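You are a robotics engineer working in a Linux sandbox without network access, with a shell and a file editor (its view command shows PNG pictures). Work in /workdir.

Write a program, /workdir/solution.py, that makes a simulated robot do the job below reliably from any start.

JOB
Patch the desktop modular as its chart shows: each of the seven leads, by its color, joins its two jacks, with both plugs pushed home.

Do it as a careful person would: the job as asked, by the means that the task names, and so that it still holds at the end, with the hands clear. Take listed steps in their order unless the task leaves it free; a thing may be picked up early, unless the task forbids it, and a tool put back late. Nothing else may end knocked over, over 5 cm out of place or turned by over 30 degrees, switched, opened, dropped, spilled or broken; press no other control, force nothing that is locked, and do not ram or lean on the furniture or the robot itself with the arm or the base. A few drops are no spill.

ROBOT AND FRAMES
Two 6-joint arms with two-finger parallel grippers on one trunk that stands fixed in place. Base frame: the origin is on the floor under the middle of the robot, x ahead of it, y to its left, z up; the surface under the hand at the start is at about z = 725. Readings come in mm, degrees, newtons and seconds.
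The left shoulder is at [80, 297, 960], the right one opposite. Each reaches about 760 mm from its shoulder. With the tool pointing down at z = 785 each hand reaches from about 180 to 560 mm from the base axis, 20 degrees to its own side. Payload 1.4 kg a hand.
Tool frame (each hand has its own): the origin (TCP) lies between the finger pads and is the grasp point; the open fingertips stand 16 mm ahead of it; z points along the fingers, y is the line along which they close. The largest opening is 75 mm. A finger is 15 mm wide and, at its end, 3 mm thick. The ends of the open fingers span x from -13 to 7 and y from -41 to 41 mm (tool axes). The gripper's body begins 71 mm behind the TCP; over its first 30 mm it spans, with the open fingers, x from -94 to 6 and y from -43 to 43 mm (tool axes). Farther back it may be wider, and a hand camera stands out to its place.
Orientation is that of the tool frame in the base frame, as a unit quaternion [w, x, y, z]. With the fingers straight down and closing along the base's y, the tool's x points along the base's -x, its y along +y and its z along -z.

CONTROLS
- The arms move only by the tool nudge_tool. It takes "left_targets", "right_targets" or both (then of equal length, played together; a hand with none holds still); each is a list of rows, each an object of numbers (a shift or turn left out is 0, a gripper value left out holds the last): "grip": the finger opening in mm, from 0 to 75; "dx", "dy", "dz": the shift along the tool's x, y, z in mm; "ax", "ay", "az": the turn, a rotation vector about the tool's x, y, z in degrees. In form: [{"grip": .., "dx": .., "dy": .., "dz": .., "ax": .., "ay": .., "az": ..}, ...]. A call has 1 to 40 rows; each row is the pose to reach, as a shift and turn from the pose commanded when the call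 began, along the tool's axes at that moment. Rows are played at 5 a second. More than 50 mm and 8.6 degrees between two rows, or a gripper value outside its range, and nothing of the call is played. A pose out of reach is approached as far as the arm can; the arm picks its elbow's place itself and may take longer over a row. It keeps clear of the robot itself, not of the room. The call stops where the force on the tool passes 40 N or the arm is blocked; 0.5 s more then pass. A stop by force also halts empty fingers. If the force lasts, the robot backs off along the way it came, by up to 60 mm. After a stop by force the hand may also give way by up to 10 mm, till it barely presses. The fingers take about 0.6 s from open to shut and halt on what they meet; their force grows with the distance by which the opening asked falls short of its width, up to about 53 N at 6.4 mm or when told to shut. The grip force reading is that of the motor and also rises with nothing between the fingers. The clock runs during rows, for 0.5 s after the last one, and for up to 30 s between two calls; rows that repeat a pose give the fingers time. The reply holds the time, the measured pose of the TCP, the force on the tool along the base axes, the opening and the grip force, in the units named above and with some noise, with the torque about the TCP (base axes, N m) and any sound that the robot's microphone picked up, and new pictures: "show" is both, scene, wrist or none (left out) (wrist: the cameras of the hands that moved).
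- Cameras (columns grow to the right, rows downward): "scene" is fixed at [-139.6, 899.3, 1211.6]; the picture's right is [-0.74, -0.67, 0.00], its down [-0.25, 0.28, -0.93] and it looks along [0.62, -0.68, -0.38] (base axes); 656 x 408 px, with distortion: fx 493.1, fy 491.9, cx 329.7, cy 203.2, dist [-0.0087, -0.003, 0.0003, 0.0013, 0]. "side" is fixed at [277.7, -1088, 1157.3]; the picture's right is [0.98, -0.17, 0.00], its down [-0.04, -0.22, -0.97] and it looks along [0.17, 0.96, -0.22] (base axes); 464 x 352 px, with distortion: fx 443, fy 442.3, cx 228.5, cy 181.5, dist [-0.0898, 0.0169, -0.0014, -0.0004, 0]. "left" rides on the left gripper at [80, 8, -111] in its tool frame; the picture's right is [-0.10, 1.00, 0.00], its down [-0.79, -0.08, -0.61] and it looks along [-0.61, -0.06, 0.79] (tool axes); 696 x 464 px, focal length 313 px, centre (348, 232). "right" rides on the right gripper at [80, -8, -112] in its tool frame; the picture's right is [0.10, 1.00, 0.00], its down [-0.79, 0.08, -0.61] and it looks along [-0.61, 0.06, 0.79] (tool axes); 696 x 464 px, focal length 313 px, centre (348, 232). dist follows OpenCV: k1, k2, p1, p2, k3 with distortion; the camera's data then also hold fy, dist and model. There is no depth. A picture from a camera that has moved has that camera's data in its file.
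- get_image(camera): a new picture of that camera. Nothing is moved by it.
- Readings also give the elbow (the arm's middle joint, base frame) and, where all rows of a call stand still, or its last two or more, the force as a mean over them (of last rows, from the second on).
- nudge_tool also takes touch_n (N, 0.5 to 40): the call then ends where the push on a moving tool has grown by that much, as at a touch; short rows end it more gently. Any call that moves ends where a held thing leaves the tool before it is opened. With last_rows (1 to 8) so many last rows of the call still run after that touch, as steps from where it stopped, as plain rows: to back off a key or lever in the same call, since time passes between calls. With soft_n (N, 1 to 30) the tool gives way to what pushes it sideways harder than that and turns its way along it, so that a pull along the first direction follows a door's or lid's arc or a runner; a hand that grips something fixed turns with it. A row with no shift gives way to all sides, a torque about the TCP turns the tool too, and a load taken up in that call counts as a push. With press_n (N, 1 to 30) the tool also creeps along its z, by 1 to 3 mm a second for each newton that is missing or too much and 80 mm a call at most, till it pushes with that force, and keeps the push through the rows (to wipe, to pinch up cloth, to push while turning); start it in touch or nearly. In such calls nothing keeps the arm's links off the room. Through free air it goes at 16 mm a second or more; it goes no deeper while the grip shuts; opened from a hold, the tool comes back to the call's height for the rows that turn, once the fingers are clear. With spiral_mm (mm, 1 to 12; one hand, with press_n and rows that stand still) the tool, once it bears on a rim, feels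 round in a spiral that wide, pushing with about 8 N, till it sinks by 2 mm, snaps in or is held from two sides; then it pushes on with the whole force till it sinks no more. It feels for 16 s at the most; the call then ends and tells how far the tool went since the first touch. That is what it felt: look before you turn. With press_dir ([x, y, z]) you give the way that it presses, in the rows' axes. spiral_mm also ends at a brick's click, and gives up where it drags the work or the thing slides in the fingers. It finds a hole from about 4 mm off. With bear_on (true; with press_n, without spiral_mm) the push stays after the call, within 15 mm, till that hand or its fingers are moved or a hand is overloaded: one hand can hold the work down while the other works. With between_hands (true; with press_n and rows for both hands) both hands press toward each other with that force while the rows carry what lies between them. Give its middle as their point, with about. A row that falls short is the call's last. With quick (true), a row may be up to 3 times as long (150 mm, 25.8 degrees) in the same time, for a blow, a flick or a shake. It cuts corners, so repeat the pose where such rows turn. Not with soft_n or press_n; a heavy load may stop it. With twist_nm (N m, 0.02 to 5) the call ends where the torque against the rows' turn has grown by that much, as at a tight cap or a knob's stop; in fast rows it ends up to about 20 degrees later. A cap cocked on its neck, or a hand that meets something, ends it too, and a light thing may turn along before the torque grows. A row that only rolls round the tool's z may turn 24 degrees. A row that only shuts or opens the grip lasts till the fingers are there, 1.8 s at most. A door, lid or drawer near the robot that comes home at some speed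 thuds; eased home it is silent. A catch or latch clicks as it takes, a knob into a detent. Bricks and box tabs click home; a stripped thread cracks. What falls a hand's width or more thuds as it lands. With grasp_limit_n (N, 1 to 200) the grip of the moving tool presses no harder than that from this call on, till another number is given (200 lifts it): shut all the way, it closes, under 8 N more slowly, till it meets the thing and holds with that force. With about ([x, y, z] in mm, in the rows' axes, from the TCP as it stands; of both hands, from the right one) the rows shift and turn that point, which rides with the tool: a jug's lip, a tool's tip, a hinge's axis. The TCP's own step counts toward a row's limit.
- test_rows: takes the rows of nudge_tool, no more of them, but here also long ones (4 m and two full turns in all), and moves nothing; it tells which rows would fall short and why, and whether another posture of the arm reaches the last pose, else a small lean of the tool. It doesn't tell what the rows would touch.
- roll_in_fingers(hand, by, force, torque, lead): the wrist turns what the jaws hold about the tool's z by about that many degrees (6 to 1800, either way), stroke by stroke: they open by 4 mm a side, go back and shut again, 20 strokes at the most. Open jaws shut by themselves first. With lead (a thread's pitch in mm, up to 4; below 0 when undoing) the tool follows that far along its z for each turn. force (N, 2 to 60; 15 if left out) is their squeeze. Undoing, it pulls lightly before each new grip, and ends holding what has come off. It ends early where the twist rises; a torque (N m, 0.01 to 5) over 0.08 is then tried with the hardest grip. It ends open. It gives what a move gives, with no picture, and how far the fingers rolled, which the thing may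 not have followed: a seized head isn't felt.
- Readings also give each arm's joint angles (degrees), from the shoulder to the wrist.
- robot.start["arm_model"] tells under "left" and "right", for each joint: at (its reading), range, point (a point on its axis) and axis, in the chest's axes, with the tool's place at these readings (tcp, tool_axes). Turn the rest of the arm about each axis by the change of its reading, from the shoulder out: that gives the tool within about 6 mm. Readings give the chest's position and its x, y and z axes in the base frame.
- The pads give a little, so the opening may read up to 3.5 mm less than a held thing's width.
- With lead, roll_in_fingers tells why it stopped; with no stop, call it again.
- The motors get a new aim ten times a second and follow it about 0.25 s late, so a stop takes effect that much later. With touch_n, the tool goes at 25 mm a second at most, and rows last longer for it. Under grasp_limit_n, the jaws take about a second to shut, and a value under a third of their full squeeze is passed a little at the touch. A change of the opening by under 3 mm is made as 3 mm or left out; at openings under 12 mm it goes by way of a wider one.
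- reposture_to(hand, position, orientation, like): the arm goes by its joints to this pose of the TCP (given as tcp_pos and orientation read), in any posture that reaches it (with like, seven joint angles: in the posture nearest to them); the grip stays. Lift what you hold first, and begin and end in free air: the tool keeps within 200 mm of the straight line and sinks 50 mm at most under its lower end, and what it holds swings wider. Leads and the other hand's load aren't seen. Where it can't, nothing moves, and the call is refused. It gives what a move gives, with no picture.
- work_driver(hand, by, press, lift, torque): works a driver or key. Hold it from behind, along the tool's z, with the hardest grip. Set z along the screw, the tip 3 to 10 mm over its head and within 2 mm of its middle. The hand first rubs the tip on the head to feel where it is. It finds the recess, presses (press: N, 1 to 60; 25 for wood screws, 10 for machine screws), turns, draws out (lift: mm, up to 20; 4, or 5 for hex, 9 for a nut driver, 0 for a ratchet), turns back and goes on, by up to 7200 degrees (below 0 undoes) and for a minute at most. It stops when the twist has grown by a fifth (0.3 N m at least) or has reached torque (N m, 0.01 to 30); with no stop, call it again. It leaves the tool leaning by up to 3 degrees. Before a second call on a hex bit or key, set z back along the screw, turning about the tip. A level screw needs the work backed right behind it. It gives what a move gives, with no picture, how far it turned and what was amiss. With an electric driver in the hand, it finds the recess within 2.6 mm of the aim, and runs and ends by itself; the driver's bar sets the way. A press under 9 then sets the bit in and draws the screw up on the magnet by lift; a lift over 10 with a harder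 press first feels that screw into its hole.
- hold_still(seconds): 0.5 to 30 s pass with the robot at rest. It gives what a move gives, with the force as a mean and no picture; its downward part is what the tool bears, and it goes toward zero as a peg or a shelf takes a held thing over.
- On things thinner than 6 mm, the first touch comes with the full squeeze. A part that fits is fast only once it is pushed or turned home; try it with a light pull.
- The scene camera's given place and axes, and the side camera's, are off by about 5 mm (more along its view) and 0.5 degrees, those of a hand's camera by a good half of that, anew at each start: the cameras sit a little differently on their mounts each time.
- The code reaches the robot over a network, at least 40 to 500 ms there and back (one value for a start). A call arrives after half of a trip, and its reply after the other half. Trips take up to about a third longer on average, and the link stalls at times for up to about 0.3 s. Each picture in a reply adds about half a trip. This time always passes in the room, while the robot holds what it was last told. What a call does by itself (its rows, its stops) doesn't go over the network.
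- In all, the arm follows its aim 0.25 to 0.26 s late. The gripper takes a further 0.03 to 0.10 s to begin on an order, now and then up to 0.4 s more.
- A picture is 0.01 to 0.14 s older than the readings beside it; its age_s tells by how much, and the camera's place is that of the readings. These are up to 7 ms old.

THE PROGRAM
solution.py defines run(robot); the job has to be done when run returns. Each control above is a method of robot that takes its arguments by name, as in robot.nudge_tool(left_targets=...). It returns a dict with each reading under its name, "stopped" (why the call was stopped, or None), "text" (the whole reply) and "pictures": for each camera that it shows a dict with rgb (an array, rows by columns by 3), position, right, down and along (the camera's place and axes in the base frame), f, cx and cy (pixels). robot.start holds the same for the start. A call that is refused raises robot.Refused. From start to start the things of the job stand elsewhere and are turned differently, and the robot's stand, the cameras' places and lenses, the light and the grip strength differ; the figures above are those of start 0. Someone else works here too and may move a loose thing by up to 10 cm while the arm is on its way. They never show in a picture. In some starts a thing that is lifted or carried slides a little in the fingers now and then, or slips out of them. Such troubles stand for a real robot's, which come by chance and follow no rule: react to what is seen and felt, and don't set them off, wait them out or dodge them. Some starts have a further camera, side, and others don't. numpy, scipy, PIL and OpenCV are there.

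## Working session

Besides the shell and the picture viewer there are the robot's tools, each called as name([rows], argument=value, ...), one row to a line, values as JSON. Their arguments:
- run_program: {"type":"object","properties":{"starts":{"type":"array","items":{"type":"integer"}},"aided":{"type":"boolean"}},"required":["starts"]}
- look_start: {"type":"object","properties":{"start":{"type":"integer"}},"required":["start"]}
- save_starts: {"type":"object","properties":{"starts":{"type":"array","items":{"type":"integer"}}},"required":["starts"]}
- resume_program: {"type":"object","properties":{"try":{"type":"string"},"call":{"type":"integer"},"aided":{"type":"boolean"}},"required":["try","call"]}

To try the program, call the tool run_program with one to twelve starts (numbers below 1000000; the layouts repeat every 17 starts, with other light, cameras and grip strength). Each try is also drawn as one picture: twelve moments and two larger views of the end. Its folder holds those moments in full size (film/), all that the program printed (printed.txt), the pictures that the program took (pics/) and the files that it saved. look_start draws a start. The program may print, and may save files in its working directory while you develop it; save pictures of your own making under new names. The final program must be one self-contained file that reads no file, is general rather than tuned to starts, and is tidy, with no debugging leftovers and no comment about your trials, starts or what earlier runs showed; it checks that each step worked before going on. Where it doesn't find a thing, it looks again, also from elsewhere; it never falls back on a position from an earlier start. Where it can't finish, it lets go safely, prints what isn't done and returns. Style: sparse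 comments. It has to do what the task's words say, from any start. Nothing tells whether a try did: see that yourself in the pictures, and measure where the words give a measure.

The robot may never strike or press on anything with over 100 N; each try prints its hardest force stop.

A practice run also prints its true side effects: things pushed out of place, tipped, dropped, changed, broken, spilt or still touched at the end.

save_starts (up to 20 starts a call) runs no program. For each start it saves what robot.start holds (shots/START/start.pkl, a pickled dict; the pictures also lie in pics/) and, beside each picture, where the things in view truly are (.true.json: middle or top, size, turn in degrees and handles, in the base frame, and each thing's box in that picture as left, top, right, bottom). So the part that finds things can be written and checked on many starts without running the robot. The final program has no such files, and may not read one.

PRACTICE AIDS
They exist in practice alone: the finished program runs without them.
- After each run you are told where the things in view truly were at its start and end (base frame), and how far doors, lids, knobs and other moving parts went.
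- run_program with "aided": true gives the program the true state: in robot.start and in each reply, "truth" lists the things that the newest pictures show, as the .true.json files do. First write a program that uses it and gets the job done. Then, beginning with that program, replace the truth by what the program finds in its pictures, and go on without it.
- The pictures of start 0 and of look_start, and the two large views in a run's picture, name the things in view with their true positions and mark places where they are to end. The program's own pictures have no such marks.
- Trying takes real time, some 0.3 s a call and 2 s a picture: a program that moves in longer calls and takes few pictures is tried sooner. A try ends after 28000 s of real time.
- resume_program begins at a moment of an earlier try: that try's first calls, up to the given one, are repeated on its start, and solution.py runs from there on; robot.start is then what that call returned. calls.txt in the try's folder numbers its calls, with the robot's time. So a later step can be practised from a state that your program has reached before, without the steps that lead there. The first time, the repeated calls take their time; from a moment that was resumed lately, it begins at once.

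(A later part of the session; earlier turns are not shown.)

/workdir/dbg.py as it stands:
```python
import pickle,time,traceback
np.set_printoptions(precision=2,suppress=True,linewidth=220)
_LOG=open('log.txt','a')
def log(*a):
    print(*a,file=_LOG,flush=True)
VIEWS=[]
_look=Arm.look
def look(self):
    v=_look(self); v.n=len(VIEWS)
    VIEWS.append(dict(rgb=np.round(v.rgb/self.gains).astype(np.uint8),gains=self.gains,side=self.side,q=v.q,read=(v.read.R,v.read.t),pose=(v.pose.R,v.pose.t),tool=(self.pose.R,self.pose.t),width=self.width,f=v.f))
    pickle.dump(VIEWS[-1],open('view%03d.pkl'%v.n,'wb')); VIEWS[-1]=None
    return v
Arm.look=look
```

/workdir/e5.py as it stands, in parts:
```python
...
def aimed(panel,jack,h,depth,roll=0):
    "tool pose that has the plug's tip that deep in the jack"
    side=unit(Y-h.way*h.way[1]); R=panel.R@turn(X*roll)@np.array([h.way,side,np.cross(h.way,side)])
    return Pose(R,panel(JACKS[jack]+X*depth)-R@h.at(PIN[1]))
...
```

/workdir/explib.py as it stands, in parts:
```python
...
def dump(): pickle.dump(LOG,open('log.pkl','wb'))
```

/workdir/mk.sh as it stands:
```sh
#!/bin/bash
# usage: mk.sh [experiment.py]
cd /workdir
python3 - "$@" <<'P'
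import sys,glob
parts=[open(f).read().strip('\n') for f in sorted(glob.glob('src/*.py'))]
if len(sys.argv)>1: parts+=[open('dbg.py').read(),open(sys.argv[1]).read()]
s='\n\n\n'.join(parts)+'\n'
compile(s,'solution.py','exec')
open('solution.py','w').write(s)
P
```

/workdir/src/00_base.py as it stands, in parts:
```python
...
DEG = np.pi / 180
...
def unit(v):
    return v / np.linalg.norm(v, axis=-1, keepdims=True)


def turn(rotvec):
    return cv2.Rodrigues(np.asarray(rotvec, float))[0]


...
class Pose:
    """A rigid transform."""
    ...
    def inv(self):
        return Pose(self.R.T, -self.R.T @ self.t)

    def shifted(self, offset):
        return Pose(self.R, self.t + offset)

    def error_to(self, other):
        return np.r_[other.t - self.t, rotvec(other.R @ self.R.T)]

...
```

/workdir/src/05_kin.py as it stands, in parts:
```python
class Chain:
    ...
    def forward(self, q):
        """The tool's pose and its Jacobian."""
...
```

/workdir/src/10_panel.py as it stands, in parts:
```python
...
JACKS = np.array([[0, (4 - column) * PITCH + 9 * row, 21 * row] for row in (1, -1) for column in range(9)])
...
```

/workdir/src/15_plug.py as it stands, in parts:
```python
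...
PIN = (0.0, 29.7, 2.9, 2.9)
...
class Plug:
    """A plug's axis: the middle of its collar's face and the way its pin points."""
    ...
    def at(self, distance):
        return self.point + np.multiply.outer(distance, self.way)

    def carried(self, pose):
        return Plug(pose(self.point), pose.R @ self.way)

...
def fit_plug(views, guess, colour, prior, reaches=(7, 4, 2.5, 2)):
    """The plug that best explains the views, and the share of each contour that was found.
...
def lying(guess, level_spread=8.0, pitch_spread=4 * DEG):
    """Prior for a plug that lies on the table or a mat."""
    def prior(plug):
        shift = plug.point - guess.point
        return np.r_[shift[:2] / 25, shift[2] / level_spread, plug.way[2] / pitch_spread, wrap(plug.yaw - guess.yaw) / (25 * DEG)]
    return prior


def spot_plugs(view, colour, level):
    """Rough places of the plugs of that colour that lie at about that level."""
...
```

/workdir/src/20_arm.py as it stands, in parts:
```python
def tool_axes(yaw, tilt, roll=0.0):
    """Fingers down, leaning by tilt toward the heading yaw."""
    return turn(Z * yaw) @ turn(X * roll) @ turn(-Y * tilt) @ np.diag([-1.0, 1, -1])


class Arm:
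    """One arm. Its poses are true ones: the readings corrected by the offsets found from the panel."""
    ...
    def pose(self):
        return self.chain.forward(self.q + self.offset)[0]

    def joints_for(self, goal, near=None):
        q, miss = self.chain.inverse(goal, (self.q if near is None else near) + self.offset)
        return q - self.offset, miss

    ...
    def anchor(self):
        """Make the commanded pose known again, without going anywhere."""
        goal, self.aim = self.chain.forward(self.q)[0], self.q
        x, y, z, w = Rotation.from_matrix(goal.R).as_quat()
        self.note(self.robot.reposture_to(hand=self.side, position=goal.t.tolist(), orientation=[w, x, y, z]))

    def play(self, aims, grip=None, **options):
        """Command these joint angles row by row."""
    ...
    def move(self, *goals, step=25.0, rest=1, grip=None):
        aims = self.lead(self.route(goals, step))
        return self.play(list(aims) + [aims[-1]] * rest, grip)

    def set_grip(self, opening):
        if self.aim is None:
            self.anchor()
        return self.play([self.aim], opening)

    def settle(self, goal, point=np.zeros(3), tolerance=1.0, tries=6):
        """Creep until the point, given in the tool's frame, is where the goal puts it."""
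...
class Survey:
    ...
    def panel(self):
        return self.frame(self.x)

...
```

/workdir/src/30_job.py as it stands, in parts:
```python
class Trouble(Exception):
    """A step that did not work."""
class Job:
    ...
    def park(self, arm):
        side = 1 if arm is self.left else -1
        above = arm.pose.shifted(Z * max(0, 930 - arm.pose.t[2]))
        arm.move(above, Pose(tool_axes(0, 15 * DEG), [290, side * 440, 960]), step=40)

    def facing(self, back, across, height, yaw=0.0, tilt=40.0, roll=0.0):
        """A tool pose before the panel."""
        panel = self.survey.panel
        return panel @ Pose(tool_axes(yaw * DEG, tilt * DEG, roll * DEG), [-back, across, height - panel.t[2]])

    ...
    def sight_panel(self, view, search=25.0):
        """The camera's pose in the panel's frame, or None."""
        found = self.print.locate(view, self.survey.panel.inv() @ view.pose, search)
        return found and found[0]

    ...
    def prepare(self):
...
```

View /workdir/v/a.png

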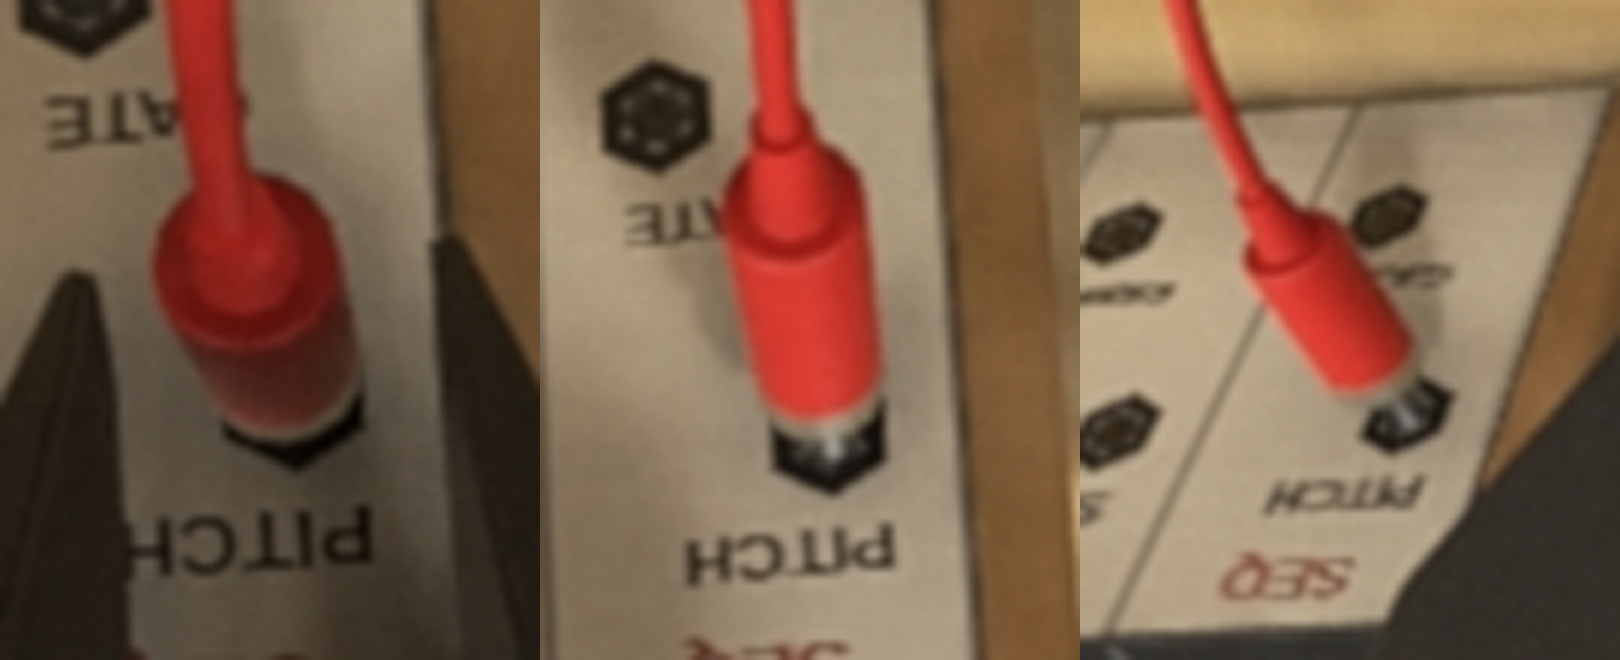

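```bash
cd /workdir && cat >> dbg.py <<'E'
import os
START=int(os.getcwd().split('start')[-1].split('_')[0]) if 'start' in os.getcwd() else -1
_note=Arm.note
def note(self,reply):
    _note(self,reply)
    extra=[l for l in reply.get('text','').split('\n') if l and not l.startswith(('left','right','chest','clock','stops so','truth'))]
    if extra and reply.get('clock',0)>0: log('   !!',reply.get('clock'),self.side,self.reading.t,self.force,extra)
Arm.note=note
def Q(q): return ' '.join(f'{k[0]}{x:.1f}' for k,x in q.items())
E
cat > e6.py <<'E'
TILT=40*DEG
K=np.array([100,100,100,18,18,18])*1000.
REC=[]
def good(q): return q['barrel']>.6 and q['front']>.4 and q['cone']+q['rear']>.7
def best_plugs(v,c,level):
    out=[]
    for g in spot_plugs(v,c,level):
        p,q=fit_plug([v],g,c,lying(g))
        if good(q): out.append(p)
    return out
def grasp(p,up=0,back=26,tilt=TILT):
    return Pose(tool_axes(p.yaw,tilt),p.at(-back)+Z*(7.5+up))
def held_prior(g):
    def prior(p):
        return np.r_[(p.at(-19)-g.at(-19))/1.5,(p.way-g.way)/(2*DEG)]
    return prior
def pick(J,A,c,p):
    level=J.survey.panel.t[2]-36
    v0=p.view
    A.move(grasp(p,110),grasp(p,50),rest=3,grip=34)
    v=A.look()
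    p,q=fit_plug([v0,v],p,c,lying(p,5,1*DEG)); log('both',v.n,p.point,p.yaw/DEG,level,Q(q))
    p,q=fit_plug([v],p,c,lying(p,1.5,1*DEG)); log('hover',v.n,p.point,p.yaw/DEG,level,Q(q))
    if not good(q) or A.joints_for(grasp(p))[1]>1: raise Trouble('no')
    G=grasp(p)
    A.move(grasp(p,12),step=15,rest=1); A.move(grasp(p,1),step=5,rest=1); e=A.pose.error_to(G); log('down',e[:3],e[3:]/DEG,A.force)
    A.settle(grasp(p,.5),tolerance=1.5,tries=4); e=A.pose.error_to(G); log('settled',e[:3],e[3:]/DEG,A.force)
    A.set_grip(0); A.play([A.aim]*2); e=A.pose.error_to(G); log('closed',A.width,e[:3],e[3:]/DEG,A.force)
    h=p.carried(A.pose.inv()); log('predicted',h.at(-19),h.at(30),h.way)
    h=Plug(h.point*[1,0,1]+Y*h.at(-19)[1],h.way*[1,0,1])
    h=inhand(A,c,h)[0]
    A.move(A.pose.shifted(Z*70),step=12,rest=2)
    inhand(A,c,h)
    return h
def inhand(A,c,h):
    v=A.look(); g=h.carried(A.pose); p,q=fit_plug([v],g,c,held_prior(g)); h=p.carried(A.pose.inv()); log('in hand',v.n,A.width,h.at(-19),h.at(30),h.way,Q(q))
    return h,v
def aimed(panel,jack,h,depth,roll=0):
    "tool pose that has the plug's tip that deep in the jack"
    side=unit(Y-h.way*h.way[1]); R=panel.R@turn(X*roll)@np.array([h.way,side,np.cross(h.way,side)])
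    return Pose(R,panel(JACKS[jack]+X*depth)-R@h.at(PIN[1]))
def gap(J,A,c,jack):
    v=A.look(); cam=J.sight_panel(v,12); v.pose=cam or J.survey.panel.inv()@v.pose; out=[]
    for d in (0,-6,-12,-18):
        p,q=fit_plug([v],Plug(JACKS[jack]+X*d,X),c,lambda p:np.r_[(p.point[0]-d)/10,(p.at(10)-JACKS[jack])[1:]/.7,p.way[1:]/.03])
        out.append((q['barrel']+q['front']+q['rear']+q['cone'],p.point-JACKS[jack],p.way,Q(q)))
    log('GAP',v.n,bool(cam),*max(out,key=lambda o:o[0])[1:])
def insert(J,A,c,h,jack,mode):
    P=J.survey.panel
    A.move(A.pose.shifted(Z*max(0,840-A.pose.t[2])),aimed(P,jack,h,-40).shifted(Z*40),aimed(P,jack,h,-20),step=20,rest=2)
    _,v=inhand(A,c,h); cam=J.sight_panel(v,12)
    if cam: P=v.pose@cam.inv(); log('local',P(JACKS[jack])-J.survey.panel(JACKS[jack]))
    G=aimed(P,jack,h,-5); A.move(G,step=4)
    A.settle(G,h.at(PIN[1]))
    F=0; last=None
    tip=lambda: P.inv()(A.pose(h.at(PIN[1])))-JACKS[jack]
    def rep(tag):
        r=A.reply; e=A.pose.error_to(aimed(P,jack,h,0))
        log(tag,'tip',tip(),'rot',e[3:]/DEG,'read',A.force,np.array(r[A.side+'_moment']),'lag',(A.aim-A.q)/DEG if A.aim is not None else None)
    rep('start')
    for k in range(40):
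        s=tip()[0]
        if last is not None:
            F=F+3 if s-last<1.2 else max(0,F-1) if s-last>4 else F
        if F>{'hard':37,'press':13,'wiggle':22}[mode]: break
        last=s
        G=aimed(P,jack,h,s+3-F*.15); q=A.joints_for(G)[0]; T,Jm=A.chain.forward(q+A.offset)
        along=A.joints_for(G.shifted(P.R[:,0]*3),q)[0]-q
        w=np.r_[P.R[:,0],np.cross(G(h.at(-19))-G.t,P.R[:,0])]*F
        aim=q+A.PLAY*np.clip(along/(.1*DEG),-1,1)+Jm.T@w/K
        ok=A.play([aim]*2)
        REC.append((A.aim,A.q,A.force,A.reply[A.side+'_moment'],F)); rep(f'push {F}')
        if not ok: break
    if mode=='wiggle':
        for amp in (3,5):
          for ax in (1,2,0):
            for sg in (1,-1):
                w=np.r_[0,0,0,P.R[:,ax]*sg*amp*100.]
                A.play([aim+Jm.T@w/K]*2); rep(f'wig {ax} {sg*amp}')
    if mode=='press':
        C=A.chain.forward(A.aim+A.offset)[0]
        r=A.robot.nudge_tool(left_targets=[{}]*20,press_n=28,press_dir=(C.R.T@P.R[:,0]).tolist()); A.note(r); A.aim=None; rep('press')
        A.anchor()
    else: A.play(np.linspace(A.aim,A.q,4)[1:])
    rep('relaxed')
    inhand(A,c,h)
    A.set_grip(26)
    G=A.pose
    A.move(G.shifted(Z*25-P.R[:,0]*12),G.shifted(Z*70-P.R[:,0]*30),step=12,rest=2); gap(J,A,c,jack)
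def run(robot):
    J=Job(robot); J.prepare(); A=J.left
    try:
        level=J.survey.panel.t[2]-36
        log(J.survey.x[:4])
        for c,across,jack,mode in (('orange',150,3,'hard'),('green',220,2,'wiggle'),('blue',290,1,'press'),('red',360,0,'hard')):
            A.move(A.pose.shifted(Z*max(0,880-A.pose.t[2])),J.facing(140,across,870,0,5),rest=3,grip=34)
            v=A.look(); ps=[p for p in best_plugs(v,c,level) if p.point[2]<760 and (J.survey.panel.inv()(p.point))[0]<-30]; log(c,v.n,[(p.point,round(float(p.yaw/DEG),1)) for p in ps])
            p=min(ps,key=lambda p:p.point[1]); p.view=v
            h=pick(J,A,c,p)
            insert(J,A,c,h,jack,mode)
        J.park(A)
    except Exception: log(traceback.format_exc())
    pickle.dump(REC,open('rec.pkl','wb'))
E
./mk.sh e6.py
```

```text
(no output)
```

run_program(starts=[0,4])

```text
start 0: the program ran to its end; ended at 281 s after 204 calls; force stops 0; side effects: none; picture: runs/007_start0/film.png
truly, at the start (base frame, mm): red synth lead middle [333.0, 568.0, 740.0]; red synth plug middle [457.0, 582.0, 744.0], turned -92.0 degrees; red synth plug middle [456.0, 545.0, 744.0], turned -92.0 degrees; orange synth lead middle [326.0, 346.0, 740.0]; orange synth plug middle [450.0, 360.0, 744.0], turned -92.0 degrees; orange synth plug middle [449.0, 324.0, 744.0], turned -92.0 degrees; yellow synth lead middle [338.0, -194.0, 740.0]; yellow synth plug middle [462.0, -176.0, 744.0], turned -90.0 degrees; yellow synth plug middle [462.0, -213.0, 744.0], turned -90.0 degrees; green synth lead middle [328.0, 420.0, 740.0]; green synth plug middle [452.0, 434.0, 744.0], turned -92.0 degrees; green synth plug middle [451.0, 397.0, 744.0], turned -92.0 degrees; blue synth lead middle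 [330.0, 493.0, 740.0]; blue synth plug middle [455.0, 508.0, 744.0], turned -92.0 degrees; blue synth plug middle [453.0, 471.0, 744.0], turned -92.0 degrees; purple synth lead middle [338.0, -46.0, 740.0]
truly, at the end (base frame, mm): red synth lead middle [381.0, 452.0, 743.0]; red synth plug middle [459.0, 582.0, 744.0], turned -49.0 degrees; red synth plug middle [513.0, 372.0, 737.0], turned -111.0 degrees; orange synth lead middle [391.0, 257.0, 754.0]; orange synth plug middle [452.0, 363.0, 744.0], turned -69.0 degrees; orange synth plug middle [539.0, 246.0, 801.0], turned -85.0 degrees; yellow synth lead middle [338.0, -194.0, 740.0]; yellow synth plug middle [462.0, -176.0, 744.0], turned -90.0 degrees; yellow synth plug middle [462.0, -213.0, 744.0], turned -90.0 degrees; green synth lead middle [389.0, 318.0, 757.0]; green synth plug middle [454.0, 437.0, 744.0], turned -56.0 degrees; green synth plug middle [535.0, 294.0, 801.0], turned -85.0 degrees; blue synth lead middle [389.0, 379.0, 756.0]; blue synth plug middle [456.0, 509.0, 744.0], turned -52.0 degrees; blue synth plug middle [531.0, 342.0, 801.0], turned -85.0 degrees; purple synth lead middle [338.0, -46.0, 740.0]

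start 4: the program ran to its end; ended at 278 s after 209 calls; force stops 5, the hardest at 44 N; side effects: none; picture: runs/007_start4/film.png
truly, at the start (base frame, mm): red synth lead middle [281.0, 563.0, 740.0]; red synth plug middle [405.0, 577.0, 744.0], turned -92.0 degrees; red synth plug middle [403.0, 540.0, 744.0], turned -92.0 degrees; orange synth lead middle [271.0, 341.0, 740.0]; orange synth plug middle [396.0, 355.0, 744.0], turned -92.0 degrees; orange synth plug middle [395.0, 318.0, 744.0], turned -92.0 degrees; yellow synth lead middle [282.0, -196.0, 740.0]; yellow synth plug middle [406.0, -179.0, 744.0], turned -91.0 degrees; yellow synth plug middle [405.0, -216.0, 744.0], turned -91.0 degrees; green synth lead middle [274.0, 415.0, 740.0]; green synth plug middle [399.0, 429.0, 744.0], turned -92.0 degrees; green synth plug middle [397.0, 392.0, 744.0], turned -92.0 degrees; blue synth lead middle [278.0, 489.0, 740.0]; blue synth plug middle [402.0, 503.0, 744.0], turned -92.0 degrees; blue synth plug middle [400.0, 466.0, 744.0], turned -92.0 degrees; purple synth lead middle [284.0, -48.0, 740.0]
truly, at the end (base frame, mm): red synth lead middle [281.0, 565.0, 740.0]; red synth plug middle [405.0, 577.0, 744.0], turned -92.0 degrees; red synth plug middle [404.0, 548.0, 744.0], turned -91.0 degrees; orange synth lead middle [324.0, 257.0, 732.0]; orange synth plug middle [401.0, 359.0, 744.0], turned -62.0 degrees; orange synth plug middle [468.0, 258.0, 732.0], turned -79.0 degrees; yellow synth lead middle [282.0, -196.0, 740.0]; yellow synth plug middle [406.0, -179.0, 744.0], turned -91.0 degrees; yellow synth plug middle [405.0, -216.0, 744.0], turned -91.0 degrees; green synth lead middle [280.0, 417.0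, 740.0]; green synth plug middle [400.0, 429.0, 744.0], turned -92.0 degrees; green synth plug middle [407.0, 401.0, 744.0], turned -91.0 degrees; blue synth lead middle [366.0, 367.0, 743.0]; blue synth plug middle [407.0, 505.0, 744.0], turned -48.0 degrees; blue synth plug middle [507.0, 332.0, 777.0], turned -89.0 degrees; purple synth lead middle [284.0, -48.0, 740.0]
```

```bash
cd /workdir && cut -c1-190 runs/007_start0/log.txt | sed 's/  */ /g' | grep -v "^wig [120] -\?3"; echo; cut -c1-220 runs/007_start4/log.txt | sed 's/  */ /g' | grep -v "^push\|^wig" | head -50
```

```text
[556.66 198.39 780.16 0.11]
orange 14 [(array([445.2 , 365.45, 744.73]), -0.8), (array([443.35, 329. , 746.87]), -0.9)]
both 15 [445.03 329.65 744.14] -0.693662446340434 744.1583309450508 b1.0 c1.0 p0.8 f0.9 r0.8 t0.8
hover 15 [443.92 329.89 744.88] -0.6955854644141533 744.1583309450508 b1.0 c1.0 p0.9 f0.9 r0.9 t0.8
down [5.71 1.03 0.29] [ 0.13 -1.25 -0.15] [-7.9 -1.9 8.8]
settled [-0.17 -0.14 -0.94] [-0.07 -0.02 0. ] [-0.9 0. -3.4]
closed 12.3 [ 0.24 -0.63 -0.94] [ 0.01 -0.02 -0.21] [ 0.7 -1.2 0.3]
predicted [-0.11 -0.65 11.15] [-37.5 -0.83 42.82] [-0.76 -0. 0.65]
in hand 16 12.3 [-0.61 -2.89 12.1 ] [-37.13 -3.05 44.78] [-0.75 -0. 0.67] b0.4 c0.0 p0.0 f0.0 r0.7 t0.4
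in hand 17 12.3 [-1.02 -3.04 12.5 ] [-37.22 -4.3 45.5 ] [-0.74 -0.03 0.67] b0.4 c0.0 p0.0 f0.0 r0.9 t0.8
in hand 18 12.3 [-1.28 -2.84 12.19] [-39.02 -2.53 43.44] [-0.77 0.01 0.64] b0.4 c0.0 p0.7 f0.0 r0.8 t0.7
local [-0.71 1.84 -0.61]
start tip [-5.13 -0.61 -0.34] rot [-0.06 0.05 0.04] read [1.1 0.7 0.2] [-0.02 0.07 -0.01] lag [-0.1 0.12 0.22 -1.41 0.54 0.03]
push 0 tip [-3.84 -1.12 -2.17] rot [ 0.04 -0.3 0.19] read [-4.2 0.2 1.2] [-0.06 -0.09 0.08] lag [-0.49 1.26 -1.26 1. -0.57 -0.71]
push 0 tip [-2.23 -0.64 -2.21] rot [-0.05 -0.46 0.16] read [-3.6 0.1 0.3] [ 0. -0.08 0.04] lag [-0.44 1.19 -1. 0.65 -0.6 -0.65]
push 0 tip [-0.48 -0.23 -2.32] rot [-0.05 -0.46 0.16] read [-4.2 -1. 0.4] [-0.05 -0.1 0.07] lag [-0.37 1.17 -1.01 0.69 -0.55 -0.59]
push 0 tip [ 1.32 -0.38 -1.94] rot [ 0.06 -0.45 0.2 ] read [-4. 0.3 0.4] [ 0.02 -0.08 0.09] lag [-0.33 1.24 -0.99 0.63 -0.41 -0.59]
push 0 tip [ 2.04 -0.23 -1.75] rot [ 0.18 -0.45 0.24] read [-4.4 -0.4 0.4] [-0.01 -0.1 0.05] lag [-0.29 1.46 -1.31 0.74 -0.27 -0.59]
push 3 tip [ 4.45 -0.16 -1.15] rot [-0.04 -0.47 0.16] read [-5.9 0.3 0.1] [-0.01 -0.02 0.01] lag [-0.48 0.93 -1.32 -1.68 -0.17 -0.51]
push 3 tip [ 6.56 -0.3 -1.28] rot [ 0.18 -0.45 0.24] read [-5.2 -0.7 -0.1] [0. 0. 0.06] lag [-0.39 0.98 -1.46 -1.55 0.11 -0.52]
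push 3 tip [ 8. -0.25 -1.26] rot [ 0.17 -0.3 0.23] read [-4.6 0.2 -0.5] [0. 0.05 0.04] lag [-0.42 1.11 -1.8 -1.18 0.07 -0.52]
push 3 tip [ 8.38 -0.19 -1.35] rot [ 0.18 -0.41 0.23] read [-6.3 0.1 1.7] [-0.01 -0.04 0.01] lag [-0.45 1.25 -1.96 -1.28 0.07 -0.55]
push 6 tip [ 9.29 -0.18 -0.86] rot [ 0.19 -0.41 0.23] read [-6.7 -1.3 1.1] [0.01 0.02 0.03] lag [-0.58 0.91 -2.34 -3.49 0.42 -0.5 ]
push 9 tip [10.96 0.24 -0.58] rot [ 0.22 -0.3 0.12] read [-10.2 -0.9 0.1] [-0.01 -0.02 0.02] lag [-0.66 0.52 -2.81 -5.46 0.74 -0.51]
push 9 tip [11.66 0.12 -0.7 ] rot [ 0.14 -0.67 0.09] read [-11.4 -0.7 1.2] [-0.03 -0.05 0.04] lag [-0.74 0.59 -2.59 -6.13 0.64 -0.57]
push 12 tip [15.62 0.3 0.17] rot [ 0.18 -0.56 -0.02] read [-7.9 -0.3 -2.3] [-0.04 0.24 0.01] lag [-0.77 -0.11 -2.35 -8.49 1. -0.53]
push 12 tip [17.55 0.21 -0.01] rot [ 0.17 -0.41 -0.02] read [-11.8 -1.6 0.4] [0.01 0.03 0.07] lag [-0.88 0.19 -3.05 -7.96 0.9 -0.59]
push 12 tip [17.83 0.17 -0.04] rot [ 0.1 -0.57 0.2 ] read [-12.8 -0.7 1.4] [-0.04 0.01 0.07] lag [-0.89 0.44 -3.33 -8.05 1. -0.4 ]
push 15 tip [18.17 0.24 0.69] rot [ 0.13 -0.42 0.08] read [-11.7 -1.5 0.4] [0. 0.16 0. ] lag [-1.07 0.22 -3.98 -9.98 1.24 -0.47]
push 18 tip [19.42 0.35 1.07] rot [ 0.23 -0.3 0.12] read [-14.4 -1.8 -0.3] [0.01 0.19 0.06] lag [ -1.12 -0.17 -4.42 -11.94 1.72 -0.39]
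push 18 tip [19.72 0.41 1.06] rot [ 0.23 -0.3 0.12] read [-15.6 -0.8 -0.7] [-0.03 0.07 0.06] lag [ -1.15 -0.02 -4.67 -11.84 1.7 -0.4 ]
push 21 tip [20.08 0.61 1.75] rot [ 0.33 -0.19 0.16] read [-16.2 -1. -2.2] [0.04 0.2 0.01] lag [ -1.22 -0.22 -5.32 -13.77 2.17 -0.33]
push 24 tip [21.11 0.71 1.87] rot [ 0.36 -0.04 0.05] read [-18.1 -0.8 -0.8] [-0.03 0.21 0.02] lag [ -1.37 -0.63 -5.84 -15.64 2.43 -0.39]
 !! 114.3 left [518.7 244.6 815.4] [-2. -1.8 1.7] ['stopped in row 2 (left hand): the arm was blocked; the commanded pose is now the measured one']
push 27 tip [18.64 -0.35 -0.58] rot [ 0.34 -0.8 0.28] read [-2. -1.8 1.7] [ 0.04 0.02 -0.05] lag [0. 0. 0. 0. 0. 0.]
relaxed tip [18.09 -0.59 -1.07] rot [ 0.35 -0.91 0.28] read [-0.8 -0.8 1.5] [-0.02 -0.01 -0.01] lag [-0.05 -0.01 -0.03 -0.07 -0.01 -0.05]
in hand 19 12.3 [-1.09 -2.76 12.51] [-37.64 -2.26 45.14] [-0.75 0.01 0.67] b0.4 c0.0 p0.0 f0.0 r0.9 t0.6
GAP 20 True [-10.7 -0.09 -0.53] [1. 0. 0.01] b1.0 c1.0 p0.2 f0.8 r0.9 t0.3
green 21 [(array([448.89, 442.72, 739.28]), -1.2), (array([447.51, 405.3 , 741.05]), -0.9)]
both 22 [444.18 404.44 745.31] -0.6964883786113822 744.1583309450508 b1.0 c0.6 p0.7 f0.8 r0.7 t0.8
hover 22 [444.94 404.28 744.53] -0.652420857271761 744.1583309450508 b1.0 c1.0 p0.8 f1.0 r0.9 t0.7
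down [-3.1 -1.97 -0.48] [-0.06 0.24 -0.25] [-2.7 -2. 1.7]
settled [-0.11 -0.42 -1.41] [ 0.01 0.03 -0.1 ] [ 1.7 -0.1 -2.5]
closed 12.3 [ 0.3 -0.14 -1.43] [-0.25 -0.13 -0.07] [1.2 1. 0.3]
predicted [ 0.17 -0.18 11.59] [-37.11 -0.24 43.39] [-0.76 -0. 0.65]
in hand 23 12.3 [-0.21 -2.39 11.07] [-37.3 -1.02 43.07] [-0.76 0.03 0.65] b0.1 c0.0 p0.7 f0.1 r0.4 t0.3
in hand 24 12.3 [-0.38 -2.42 11.3 ] [-37.27 -0.98 43.52] [-0.75 0.03 0.66] b0.2 c0.0 p0.3 f0.1 r0.9 t0.8
in hand 25 12.3 [-0.59 -2.48 11.35] [-38.02 -0.28 42.9 ] [-0.76 0.04 0.64] b0.2 c0.0 p0.3 f0.2 r0.9 t1.0
local [-0.94 1.78 -0.61]
start tip [-4.69 -0.52 -0.71] rot [ 0.13 0.19 -0.17] read [-0.8 0.2 -3.2] [-0.04 -0.04 0. ] lag [-0.13 -1.58 -1.02 1.28 0.28 -0.84]
push 0 tip [-2.09 -0.46 -1.65] rot [ 0.22 0.04 -0.02] read [-3.8 -0.5 0.6] [-0.03 -0.04 0.05] lag [-0.22 1.19 -1.33 1.48 -0.18 -0.49]
push 0 tip [-1.73 -0.25 -1.77] rot [ 0.16 -0.22 -0.16] read [-6. 0.1 2.2] [ 0.03 -0.12 0.03] lag [-0.3 1.5 -1.61 1.17 -0.36 -0.63]
push 3 tip [-1.36 0.2 -1.29] rot [ 0.19 -0.58 -0.16] read [-7.3 -0.4 3.2] [0.01 0. 0.04] lag [-0.29 1.21 -1.73 -1.8 -0.09 -0.57]
push 6 tip [5.09 1.64 0.82] rot [ 0.22 0.29 -0.39] read [-4.9 -1.9 -0.3] [0.05 0.13 0.05] lag [-0.09 0.35 -1.65 -3.17 0.14 -0.53]
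push 5 tip [9.02 1.79 0.21] rot [ 0.11 0.28 -0.43] read [-9.3 -1.5 2.4] [-0.02 -0.08 0.07] lag [-0.15 0.77 -2.14 -2.1 -0.08 -0.55]
push 5 tip [10.11 1.73 0.07] rot [ 0.04 -0.23 -0.45] read [-10.6 0. 3. ] [-0.01 -0.17 0.04] lag [-0.26 1.14 -2.28 -2.85 -0.22 -0.6 ]
push 8 tip [10.54 1.98 0.66] rot [ 0.04 -0.23 -0.45] read [-11.1 -1.3 1.7] [-0.04 -0.04 0.05] lag [-0.31 1. -2.98 -5.02 -0.02 -0.57]
push 11 tip [11.5 2.09 1.29] rot [-0.01 -0.09 -0.35] read [-12.4 -1.6 0.2] [ 0. -0.01 0.06] lag [-0.34 0.69 -3.55 -7.01 0.23 -0.42]
push 14 tip [16.87 1.79 2.07] rot [ 0.12 0.28 -0.43] read [-11.3 -0.8 -1.3] [0. 0.09 0.04] lag [-0.36 -0.21 -3.31 -9.02 0.49 -0.49]
push 13 tip [17.19 1.81 1.46] rot [ 0.03 -0.09 -0.46] read [-14.4 -0.9 0.2] [0. 0.03 0.1 ] lag [-0.47 0.58 -4.05 -8.41 0.26 -0.57]
push 16 tip [18.07 1.97 2.23] rot [-0.03 -0.24 -0.6 ] read [-15.9 -1.7 0.3] [-0.03 0.05 0.06] lag [ -0.59 0.23 -4.22 -11.08 0.27 -0.66]
push 19 tip [18.7 1.8 2.84] rot [ 0.18 -0.08 -0.53] read [-16. -1.7 -0.6] [0.04 0.09 0.09] lag [ -0.58 0.05 -5. -12.98 0.71 -0.66]
push 22 tip [19.77 1.64 3.02] rot [ 0.04 -0.23 -0.45] read [-18.8 -1.4 -0.5] [-0.03 0.1 0.03] lag [ -0.71 -0.37 -5.23 -15.5 0.81 -0.54]
wig 1 5 tip [19.93 1.72 2.53] rot [ 0.06 -0.45 -0.46] read [-18.4 -0.9 1. ] [ 0.04 -0.04 0.03] lag [ -0.69 -0.22 -4.67 -14.27 0.69 -0.51]
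 !! 171.9 left [514.2 294. 815.9] [-0.8 -1.1 1. ] ['stopped in row 2 (left hand): the arm was blocked; the commanded pose is now the measured one']
wig 1 -5 tip [17.54 1.19 0.11] rot [ 0.17 -1.06 -0.3 ] read [-0.8 -1.1 1. ] [ 0.07 -0.04 0.04] lag [0. 0. 0. 0. 0. 0.]
 !! 173.8 left [514.3 294.3 815.8] [-1.3 -0.4 1.2] ['stopped in row 4 (left hand): the arm was blocked; the commanded pose is now the measured one']
wig 2 5 tip [17.66 1.51 0. ] rot [ 0.32 -1.05 -0.37] read [-1.3 -0.4 1.2] [ 0.04 -0.08 0.01] lag [0. 0. 0. 0. 0. 0.]
 !! 175.8 left [514.3 293.9 815.8] [-0.4 -0.8 0.7] ['stopped in row 4 (left hand): the arm was blocked; the commanded pose is now the measured one']
wig 2 -5 tip [17.61 0.81 -0.02] rot [ 0.2 -1.09 -0.04] read [-0.4 -0.8 0.7] [ 0.08 -0.06 0.09] lag [0. 0. 0. 0. 0. 0.]
wig 0 5 tip [20.38 1.97 2.73] rot [-0.01 -0.45 -0.24] read [-16.8 -2.1 -1.1] [-0.08 0.13 0.16] lag [ -0.6 -0.5 -4.81 -15.71 2.18 -1.3 ]
wig 0 -5 tip [20.52 1.19 2.8 ] rot [ 0.38 -0.32 -0.34] read [-17.3 -1.4 0.5] [0.03 0.1 0.09] lag [ -0.58 -0.57 -4.96 -15.92 0.02 0.47]
relaxed tip [17.42 0.92 -0. ] rot [ 0.5 -1.03 -0.19] read [ 0.9 -1.4 2.7] [ 0.04 -0.1 0.08] lag [ 0.01 -0.04 -0.12 -0.55 0.21 0.05]
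in hand 26 12.3 [-0.62 -2.74 11.41] [-38.55 -2.41 42.43] [-0.77 0.01 0.63] b0.2 c0.0 p0.7 f0.2 r0.9 t0.9
GAP 27 True [-10.52 0.18 -0.87] [ 1. -0.01 0.01] b1.0 c0.8 p0.3 f1.0 r1.0 t0.3
blue 28 [(array([447.67, 479.13, 742.11]), -1.2), (array([449.12, 516.82, 740.58]), -1.0)]
both 29 [445.04 478.76 745.65] -0.7993120865544178 744.1583309450508 b1.0 c0.9 p0.7 f0.8 r0.9 t0.9
hover 29 [446.65 478.56 744.61] -0.7465442664770405 744.1583309450508 b1.0 c1.0 p0.9 f0.9 r0.9 t0.8
down [-1.12 -0.51 -1.25] [-0.21 0.37 -0.17] [-0.7 -1. 2.1]
settled [-1.12 -0.51 -1.25] [-0.21 0.37 -0.17] [-0.7 -1. 2.1]
closed 12.3 [-1.93 -1.12 -1.12] [-0.21 0.63 -0.18] [-2.5 -1.7 1.8]
predicted [ 1.78 -1.19 9.88] [-35.23 -1.35 41.99] [-0.76 -0. 0.66]
in hand 30 12.3 [ 1.63 -2.79 10.07] [-34.75 -3.08 42.9 ] [-0.74 -0.01 0.67] b0.7 c0.0 p0.0 f0.3 r0.7 t1.0
in hand 31 12.3 [ 1.76 -3.03 10.31] [-33.68 -4.49 44.11] [-0.72 -0.03 0.69] b0.7 c0.0 p0.0 f0.0 r0.9 t0.6
in hand 32 12.3 [ 1.62 -2.63 9.67] [-35.77 -2.26 41.34] [-0.76 0.01 0.65] b0.5 c0.0 p0.7 f0.0 r0.8 t1.0
local [-0.76 0.35 -0.36]
start tip [-5.63 -0.32 -0.55] rot [0.25 0.37 0.1 ] read [-4.7 0.6 0.9] [-0.03 -0.07 -0.09] lag [ 0.33 1.42 -1.68 1.9 1.16 0.67]
push 0 tip [-2.09 -0.17 -0.66] rot [0.25 0.37 0.1 ] read [-3.6 -0.1 0.1] [ 0.02 -0.05 -0.01] lag [ 0.14 1.21 -1.39 1.81 0.36 -0.03]
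push 0 tip [ 0.71 -0.34 -1.17] rot [0.25 0.37 0.1 ] read [-4.5 -0.2 0. ] [ 0. -0.08 -0.01] lag [ 0.11 1.25 -1.6 1.99 0.34 -0.05]
push 0 tip [ 2.07 -0.05 -1.48] rot [0.39 0.02 0.14] read [-4.4 -1. 0.7] [ 0.01 -0.05 0.03] lag [ 0.22 1.41 -1.58 1.44 0.52 -0. ]
push 0 tip [ 3.63 0.19 -1.09] rot [0.38 0.12 0.14] read [-4. -1.1 0.5] [ 0.03 -0.05 0.01] lag [ 0.26 1.45 -1.63 1.56 0.55 0.03]
push 0 tip [ 5.83 -0.61 -1.52] rot [ 0.39 -0.03 0.15] read [-4.9 -1.1 0.8] [-0.04 -0.03 -0.04] lag [ 0.12 1.27 -1.31 1.28 0.46 -0.06]
push 0 tip [ 7.43 -0.83 -1.42] rot [ 0.46 -0.02 0.29] read [-3.7 -0.3 0.2] [ 0. -0.08 -0.01] lag [ 0.17 1.38 -1.46 1.32 0.64 0.04]
push 0 tip [ 8.23 -0.32 -1.5 ] rot [ 0.52 -0.23 0.18] read [-6.6 -0.2 1.9] [ 0. -0.07 -0.02] lag [ 0.23 1.48 -1.43 0.97 0.64 -0.02]
push 3 tip [ 9.16 -1.1 -1.04] rot [ 0.48 -0.27 0.3 ] read [-7.5 -0.8 1.9] [-0.02 -0.05 -0.06] lag [ 0.12 1.18 -1.88 -1.34 0.62 0.04]
push 6 tip [11.1 -1.58 -0.73] rot [ 0.48 -0.38 0.3 ] read [-10. -0.4 2.5] [-0.02 -0.09 -0.01] lag [ 0.04 0.72 -2.04 -3.85 0.58 0.01]
push 6 tip [11.19 -1.39 -0.91] rot [ 0.49 -0.49 0.3 ] read [-10.4 -0.6 2.4] [-0.01 -0.04 0. ] lag [ 0.07 0.97 -2.41 -3.84 0.6 0.03]
push 9 tip [12.66 -1.42 -0.11] rot [ 0.47 -0.23 0.29] read [-9. 0.5 -0.4] [-0.01 0.07 -0.04] lag [ 0.06 0.56 -2.86 -5.74 0.61 0.04]
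push 9 tip [14.97 -1.64 0.08] rot [ 0.46 -0.12 0.29] read [-8.5 -0.6 -0.8] [-0.03 0.15 -0.05] lag [ 0.03 0.46 -2.75 -5.65 0.59 0.01]
push 9 tip [17.02 -1.08 0.07] rot [ 0.39 -0.13 0.15] read [-8.1 -0.3 0.1] [-0.01 0.11 -0.03] lag [ 0.03 0.51 -2.82 -5.62 0.44 -0.05]
push 9 tip [17.41 -1.38 -0.03] rot [ 0.46 -0.12 0.29] read [-10.9 -0.7 1.4] [ 0. -0.01 -0.03] lag [ 0.07 0.76 -3.26 -5.42 0.62 0.04]
push 12 tip [17.75 -0.86 0.47] rot [ 0.39 -0.13 0.15] read [-11.4 -1.8 -0.9] [ 0. 0.11 -0.03] lag [ 0.06 0.5 -3.81 -7.63 0.48 -0. ]
press tip [ 23.49 -0.06 -13.79] rot [ 1.99 -14.08 0.12] read [-31. -2.7 18.2] [-0.04 0.09 0.01] lag None
relaxed tip [ 19.4 -0.29 -13.7 ] rot [ 2.02 -14.91 0.23] read [ 0.2 -1.1 4.2] [ 0. 0.17 -0.02] lag [-0.03 0.28 0.02 -1.13 0. 0.11]
in hand 33 12.5 [ 4.13 -3.09 10.78] [-34.26 -4.02 41.23] [-0.78 -0.02 0.62] b0.9 c0.0 p0.0 f0.1 r0.8 t0.4
GAP 34 True [-10.53 -0.11 -0.48] [1. 0. 0.01] b1.0 c1.0 p0.2 f1.0 r1.0 t0.6
red 35 [(array([446.83, 552.92, 745.22]), -1.2), (array([447.79, 590.25, 744.14]), -0.4)]
both 36 [445.31 552.59 746.89] -0.9983233502847281 744.1583309450508 b1.0 c0.9 p0.8 f0.8 r0.9 t0.8
hover 36 [447.23 552.37 745.49] -0.8163732400624027 744.1583309450508 b1.0 c1.0 p0.9 f0.8 r0.9 t0.8
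down [ 3.07 0.37 -0.67] [ 0.52 -0.65 -0.3 ] [-1.1 -0.6 4.7]
settled [ 0.67 -0.7 -0.5 ] [ 0.1 -0.19 -0.21] [-2.5 -1.2 4.1]
closed 12.3 [-1.03 -2.14 -0.55] [-0.3 0.17 -0.12] [-0.9 -1.5 3. ]
predicted [ 0.63 -2.21 10.03] [-36.65 -2.32 41.83] [-0.76 -0. 0.65]
in hand 37 12.3 [-0.14 -2.58 10.22] [-37.35 -1.58 42.1 ] [-0.76 0.02 0.65] b0.7 c0.0 p0.3 f0.3 r0.8 t0.9
in hand 38 12.3 [-0.29 -2.5 10.68] [-37.73 -1.71 42.28] [-0.76 0.02 0.64] b0.4 c0.0 p0.7 f0.3 r0.9 t0.9
in hand 39 12.3 [-0.5 -2.6 10.84] [-37.98 -2.14 42.39] [-0.77 0.01 0.64] b0.4 c0.0 p0.7 f0.3 r0.8 t1.0
local [ 0.24 -1.05 -0.49]
start tip [-4.58 -1.04 0.51] rot [0.01 0. 0.17] read [ 0.6 0.3 -1.1] [-0.04 0.03 -0.02] lag [-0.07 -0.94 0.03 -0.95 0.33 -0. ]
push 0 tip [-4.58 -1.74 -3.8 ] rot [ 0.15 -0.61 0.22] read [-3.8 -1.3 1. ] [ 0.01 -0.02 -0.04] lag [ 0.11 1.2 -1.39 0.86 0.41 0.44]
push 3 tip [-3.7 -2. -2.81] rot [ 0.15 -0.61 0.22] read [-6.1 -1.1 -0.2] [-0.04 -0.07 -0.05] lag [ 0.11 0.89 -1.68 -1.55 0.22 0.39]
push 6 tip [-3.19 -2.39 -1.92] rot [ 0.21 -0.49 0.37] read [-6.2 -0.2 -0.4] [-0.01 -0.03 -0.01] lag [ 0.22 0.76 -2.41 -3.63 0.25 0.48]
push 9 tip [-2.7 -2.59 -1.52] rot [ 0.32 -0.48 0.41] read [-8.9 -1. -0.5] [ 0.04 0.01 -0.08] lag [ 0.32 0.48 -2.93 -5.86 0.22 0.46]
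push 12 tip [-2.15 -3.13 -1.22] rot [ 0.32 -0.48 0.41] read [-10.4 -1.4 -0.6] [ 0. 0.05 -0.07] lag [ 0.3 0.18 -3.49 -8.03 0.01 0.4 ]
push 15 tip [-1.64 -3.36 -0.69] rot [ 0.31 -0.34 0.4 ] read [-13. -2.6 -0.1] [-0.01 0.08 -0.08] lag [ 0.35 -0.05 -4.21 -9.94 -0.14 0.36]
push 18 tip [-1.12 -3.45 -0.11] rot [ 0.45 -0.22 0.33] read [-14.8 -2.4 -1.1] [ 0. 0.08 -0.07] lag [ 0.45 -0.29 -4.85 -11.99 -0.19 0.23]
push 21 tip [-0.48 -3.52 0.17] rot [ 0.46 -0.48 0.34] read [-17.8 -2.3 -1.1] [-0.06 0.15 -0.04] lag [ 0.49 -0.63 -5.06 -14.7 -0.4 0.24]
push 24 tip [ 0.01 -3.85 0.77] rot [ 0.42 -0.48 0.44] read [-18.3 -2.9 -1.5] [-0.01 0.12 -0.06] lag [ 0.53 -0.85 -5.64 -16.93 -0.53 0.33]
 !! 272.7 left [486.2 384.1 813.2] [-0.4 0.7 -0.3] ['stopped in row 2 (left hand): the arm was blocked; the commanded pose is now the measured one']
push 27 tip [-3.61 -2.64 -2.33] rot [ 0.45 -1.31 0.2 ] read [-0.4 0.7 -0.3] [ 0.03 0.08 -0.01] lag [0. 0. 0. 0. 0. 0.]
relaxed tip [-3.93 -2.52 -2.75] rot [ 0.46 -1.46 0.21] read [-0.6 0.3 -0.2] [-0.02 0.04 -0.02] lag [ 0.02 -0.04 0.07 -0.18 -0.01 0.03]
in hand 40 12.3 [-0.3 -2.53 10.66] [-37.77 -1.73 42.22] [-0.76 0.02 0.64] b0.5 c0.0 p0.3 f0.3 r0.9 t1.0
GAP 41 True [ 2.42 0.28 -0.01] [1. 0.01 0. ] b0.0 c0.0 p0.6 f0.0 r0.0 t0.8

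[519.69 196.5 781.41 -0.02]
orange 13 [(array([392.63, 368.61, 746.42]), -0.7), (array([391.71, 332.34, 747.62]), -0.6)]
both 14 [392.47 331.25 745.54] -0.8785563941104836 745.410976017832 b0.9 c0.9 p0.7 f0.9 r0.7 t0.8
hover 14 [392.13 331.17 745.81] -0.6256831076433597 745.410976017832 b1.0 c1.0 p1.0 f0.9 r0.9 t0.8
down [ 5.62 0.29 -0.62] [ 0.32 -1.34 0.04] [-9.8 -1. 18.3]
 !! 69.4 left [365.5 319.2 756.6] [-3.7 -1.8 7.2] ['stopped in row 2 (left hand): the force on the tool passed its limit at 42 N (the readings are from after the stop); the commanded pose is now the measured one']
settled [ 5.37 1.05 -0.98] [ 0.08 -0.73 -0.05] [-11.4 -0.7 14.1]
closed 12.5 [-2.52 -0.89 -1.11] [-0.05 0.35 -0.1 ] [-1.8 -0.4 4.7]
predicted [ 2.16 -0.93 9.48] [-35.12 -1.02 41.27] [-0.76 -0. 0.65]
in hand 15 12.5 [ 1.29 -1.7 8.99] [-35.21 -2.21 41.67] [-0.74 -0.01 0.67] b0.2 c0.0 p0.0 f0.0 r0.3 t0.8
in hand 16 12.5 [0.11 1.77 8.82] [-35.67 0.38 42.27] [-0.73 -0.03 0.68] b0.1 c0.0 p0.0 f0.6 r0.4 t0.8
in hand 17 12.5 [0.09 1.47 8.86] [-35.66 0.68 42.36] [-0.73 -0.02 0.68] b0.0 c0.0 p0.0 f0.6 r0.5 t1.0
local [-0.03 1.69 -0.13]
start tip [-8.27 -0.58 -3.05] rot [-0.02 -0.58 0.09] read [-3. 0.3 -1.4] [-0.04 -0.06 -0.05] lag [-0.39 -0.62 -1.2 -1.8 0.65 -0.03]
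 !! 97.1 left [461.3 240.9 805.2] [-0.1 -0.6 -0.9] ['stopped in row 2 (left hand): the arm was blocked; the commanded pose is now the measured one']
relaxed tip [-8.79 -0.81 -8.31] rot [-0.03 -1.71 0.21] read [ 0.2 -0.1 0.5] [-0.02 0.05 0. ] lag [-0. -0.01 -0.01 -0.09 0.01 -0.01]
in hand 18 12.5 [0.13 1.63 8.66] [-35.82 1.53 41.96] [-0.73 -0. 0.68] b0.2 c0.0 p0.0 f0.7 r0.5 t0.8
GAP 19 True [-2.95 0.15 -0.05] [ 1. 0.01 -0. ] b0.0 c0.0 p0.2 f0.0 r0.0 t0.7
green 20 [(array([393.16, 445.26, 744.06]), -0.6), (array([393.16, 407.93, 742.72]), -0.7)]
both 21 [391.98 407.28 745.81] -0.3753305959686183 745.410976017832 b0.5 c0.4 p0.7 f0.9 r0.5 t0.8
hover 21 [393.45 407.1 745.19] -0.2371044374092489 745.410976017832 b1.0 c1.0 p0.8 f0.9 r0.9 t0.8
down [ 2.25 1.59 -1.49] [ 0.57 -0.52 -0.44] [-8.9 -2. 13.9]
settled [ 1.75 0.98 -0.98] [ 0.16 -0.28 0.01] [-15.4 -5.2 24.5]
 !! 118.2 left [383.7 401.7 757.2] [ 2.3 1.2 -2.6] ['stopped in row 1 (left hand): the force on the tool passed its limit at 40 N (the readings are from after the stop); the commanded pose is now the measured one']
closed 16.8 [-8.67 -5.78 -2.45] [-1.4 2.16 0.41] [ 2.3 1.7 -3.1]
predicted [ 7.78 -6.08 6.19] [-28.49 -5.75 39.14] [-0.74 0.01 0.67]
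in hand 22 16.8 [ 7.05 -3.56 5.89] [-29.14 -4.83 38.9 ] [-0.74 -0.03 0.67] b0.1 c0.0 p0.0 f0.0 r0.2 t0.6
in hand 23 17.0 [ 7.32 -3.39 6.11] [-28.57 -4.43 39.45] [-0.73 -0.02 0.68] b0.0 c0.0 p0.0 f0.0 r0.0 t0.6
in hand 24 17.0 [ 5.98 -3.02 5.11] [-31.3 -3.59 36.9 ] [-0.76 -0.01 0.65] b0.0 c0.0 p0.0 f0.0 r0.0 t0.3
local [-0.36 -0.28 -0.23]
start tip [-4.75 0.95 -0.11] rot [-0.12 -0.05 -0.25] read [-0.1 1.4 -1.2] [-0.05 0.11 -0.03] lag [ 0.29 -0.63 -0.17 -3.44 0.91 -1.66]
relaxed tip [30.57 -0.02 -2.59] rot [ 0.71 -1.83 -0.67] read [0.2 1. 0.5] [ 0. -0.04 -0.06] lag [-0.01 -0.05 -0.02 -0.76 -0.11 -0.33]
in hand 25 16.8 [ 6.95 -3.42 5.82] [-29.34 -4.51 38.73] [-0.74 -0.02 0.67] b0.0 c0.0 p0.0 f0.0 r0.0 t0.6
GAP 26 True [-4.35 0.2 -0.04] [ 1. 0.01 -0. ] b0.0 c0.0 p0.4 f0.0 r0.0 t0.8
blue 27 [(array([393.32, 519.22, 743.91]), -0.7), (array([392.83, 481.76, 743.94]), -0.5)]
both 28 [391.99 481.52 746.31] -0.3652583307552825 745.410976017832 b1.0 c0.9 p0.7 f0.8 r0.9 t0.9
hover 28 [393.11 481.35 745.91] -0.22378302301302397 745.410976017832 b1.0 c1.0 p0.7 f0.8 r0.9 t0.8
down [12.67 9.61 -1.76] [ 2.3 -2.71 -0.58] [-8. -3.9 13.6]
 !! 176.2 left [363.8 462.2 757.5] [-2.5 0.2 6.5] ['stopped in row 2 (left hand): the force on the tool passed its limit at 44 N (the readings are from after the stop); the commanded pose is now the measured one']
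settled [11.24 9.17 -0.91] [ 2.72 -1.97 -0.45] [-20.3 -7.1 28.2]
 !! 179.2 left [379.8 477.8 757.4] [ 3. 0.5 -2.4] ['stopped in row 1 (left hand): the force on the tool passed its limit at 40 N (the readings are from after the stop); the commanded pose is now the measured one']
closed 12.2 [-1.19 -4.92 -1.79] [-1.07 -0.02 -0.6 ] [ 2. 0.8 -1.5]
predicted [ 1.49 -5.16 10.77] [-35.99 -5.68 42.32] [-0.77 -0.01 0.64]
in hand 29 12.2 [ 1.14 -2.99 10.48] [-37.13 -2.69 41.07] [-0.78 0.01 0.62] b0.0 c0.0 p1.0 f0.1 r0.1 t0.9
in hand 30 12.2 [ 0.87 -3.32 10.28] [-37.31 -2.85 40.99] [-0.78 0.01 0.63] b0.2 c0.0 p1.0 f0.0 r0.1 t0.7
in hand 31 12.5 [ 0.63 -2.28 10.23] [-37.36 -2.32 41.18] [-0.78 -0. 0.63] b0.2 c0.0 p0.7 f0.0 r0.2 t0.9
local [-0.53 -0.52 -0.27]
start tip [-13.69 0.1 -6.91] rot [ 0.21 -2.11 -0.02] read [-10.8 -1.2 0.4] [-0.02 0.18 -0.03] lag [ 0.21 -0.23 -2.83 -15.37 0.04 -1.78]
press tip [ 10.9 -6.45 -47.06] rot [ 2.84 -12.92 -1.06] read [-15.7 -1. -5.6] [-0.02 0.03 -0.07] lag None
relaxed tip [ 6.97 -5.46 -49.63] rot [ 2.64 -13.62 -1.12] read [-0.4 0.2 0.7] [ 0.05 0.01 -0.02] lag [ 0.09 -0.05 -0.26 -0.38 -0.24 0.18]
```

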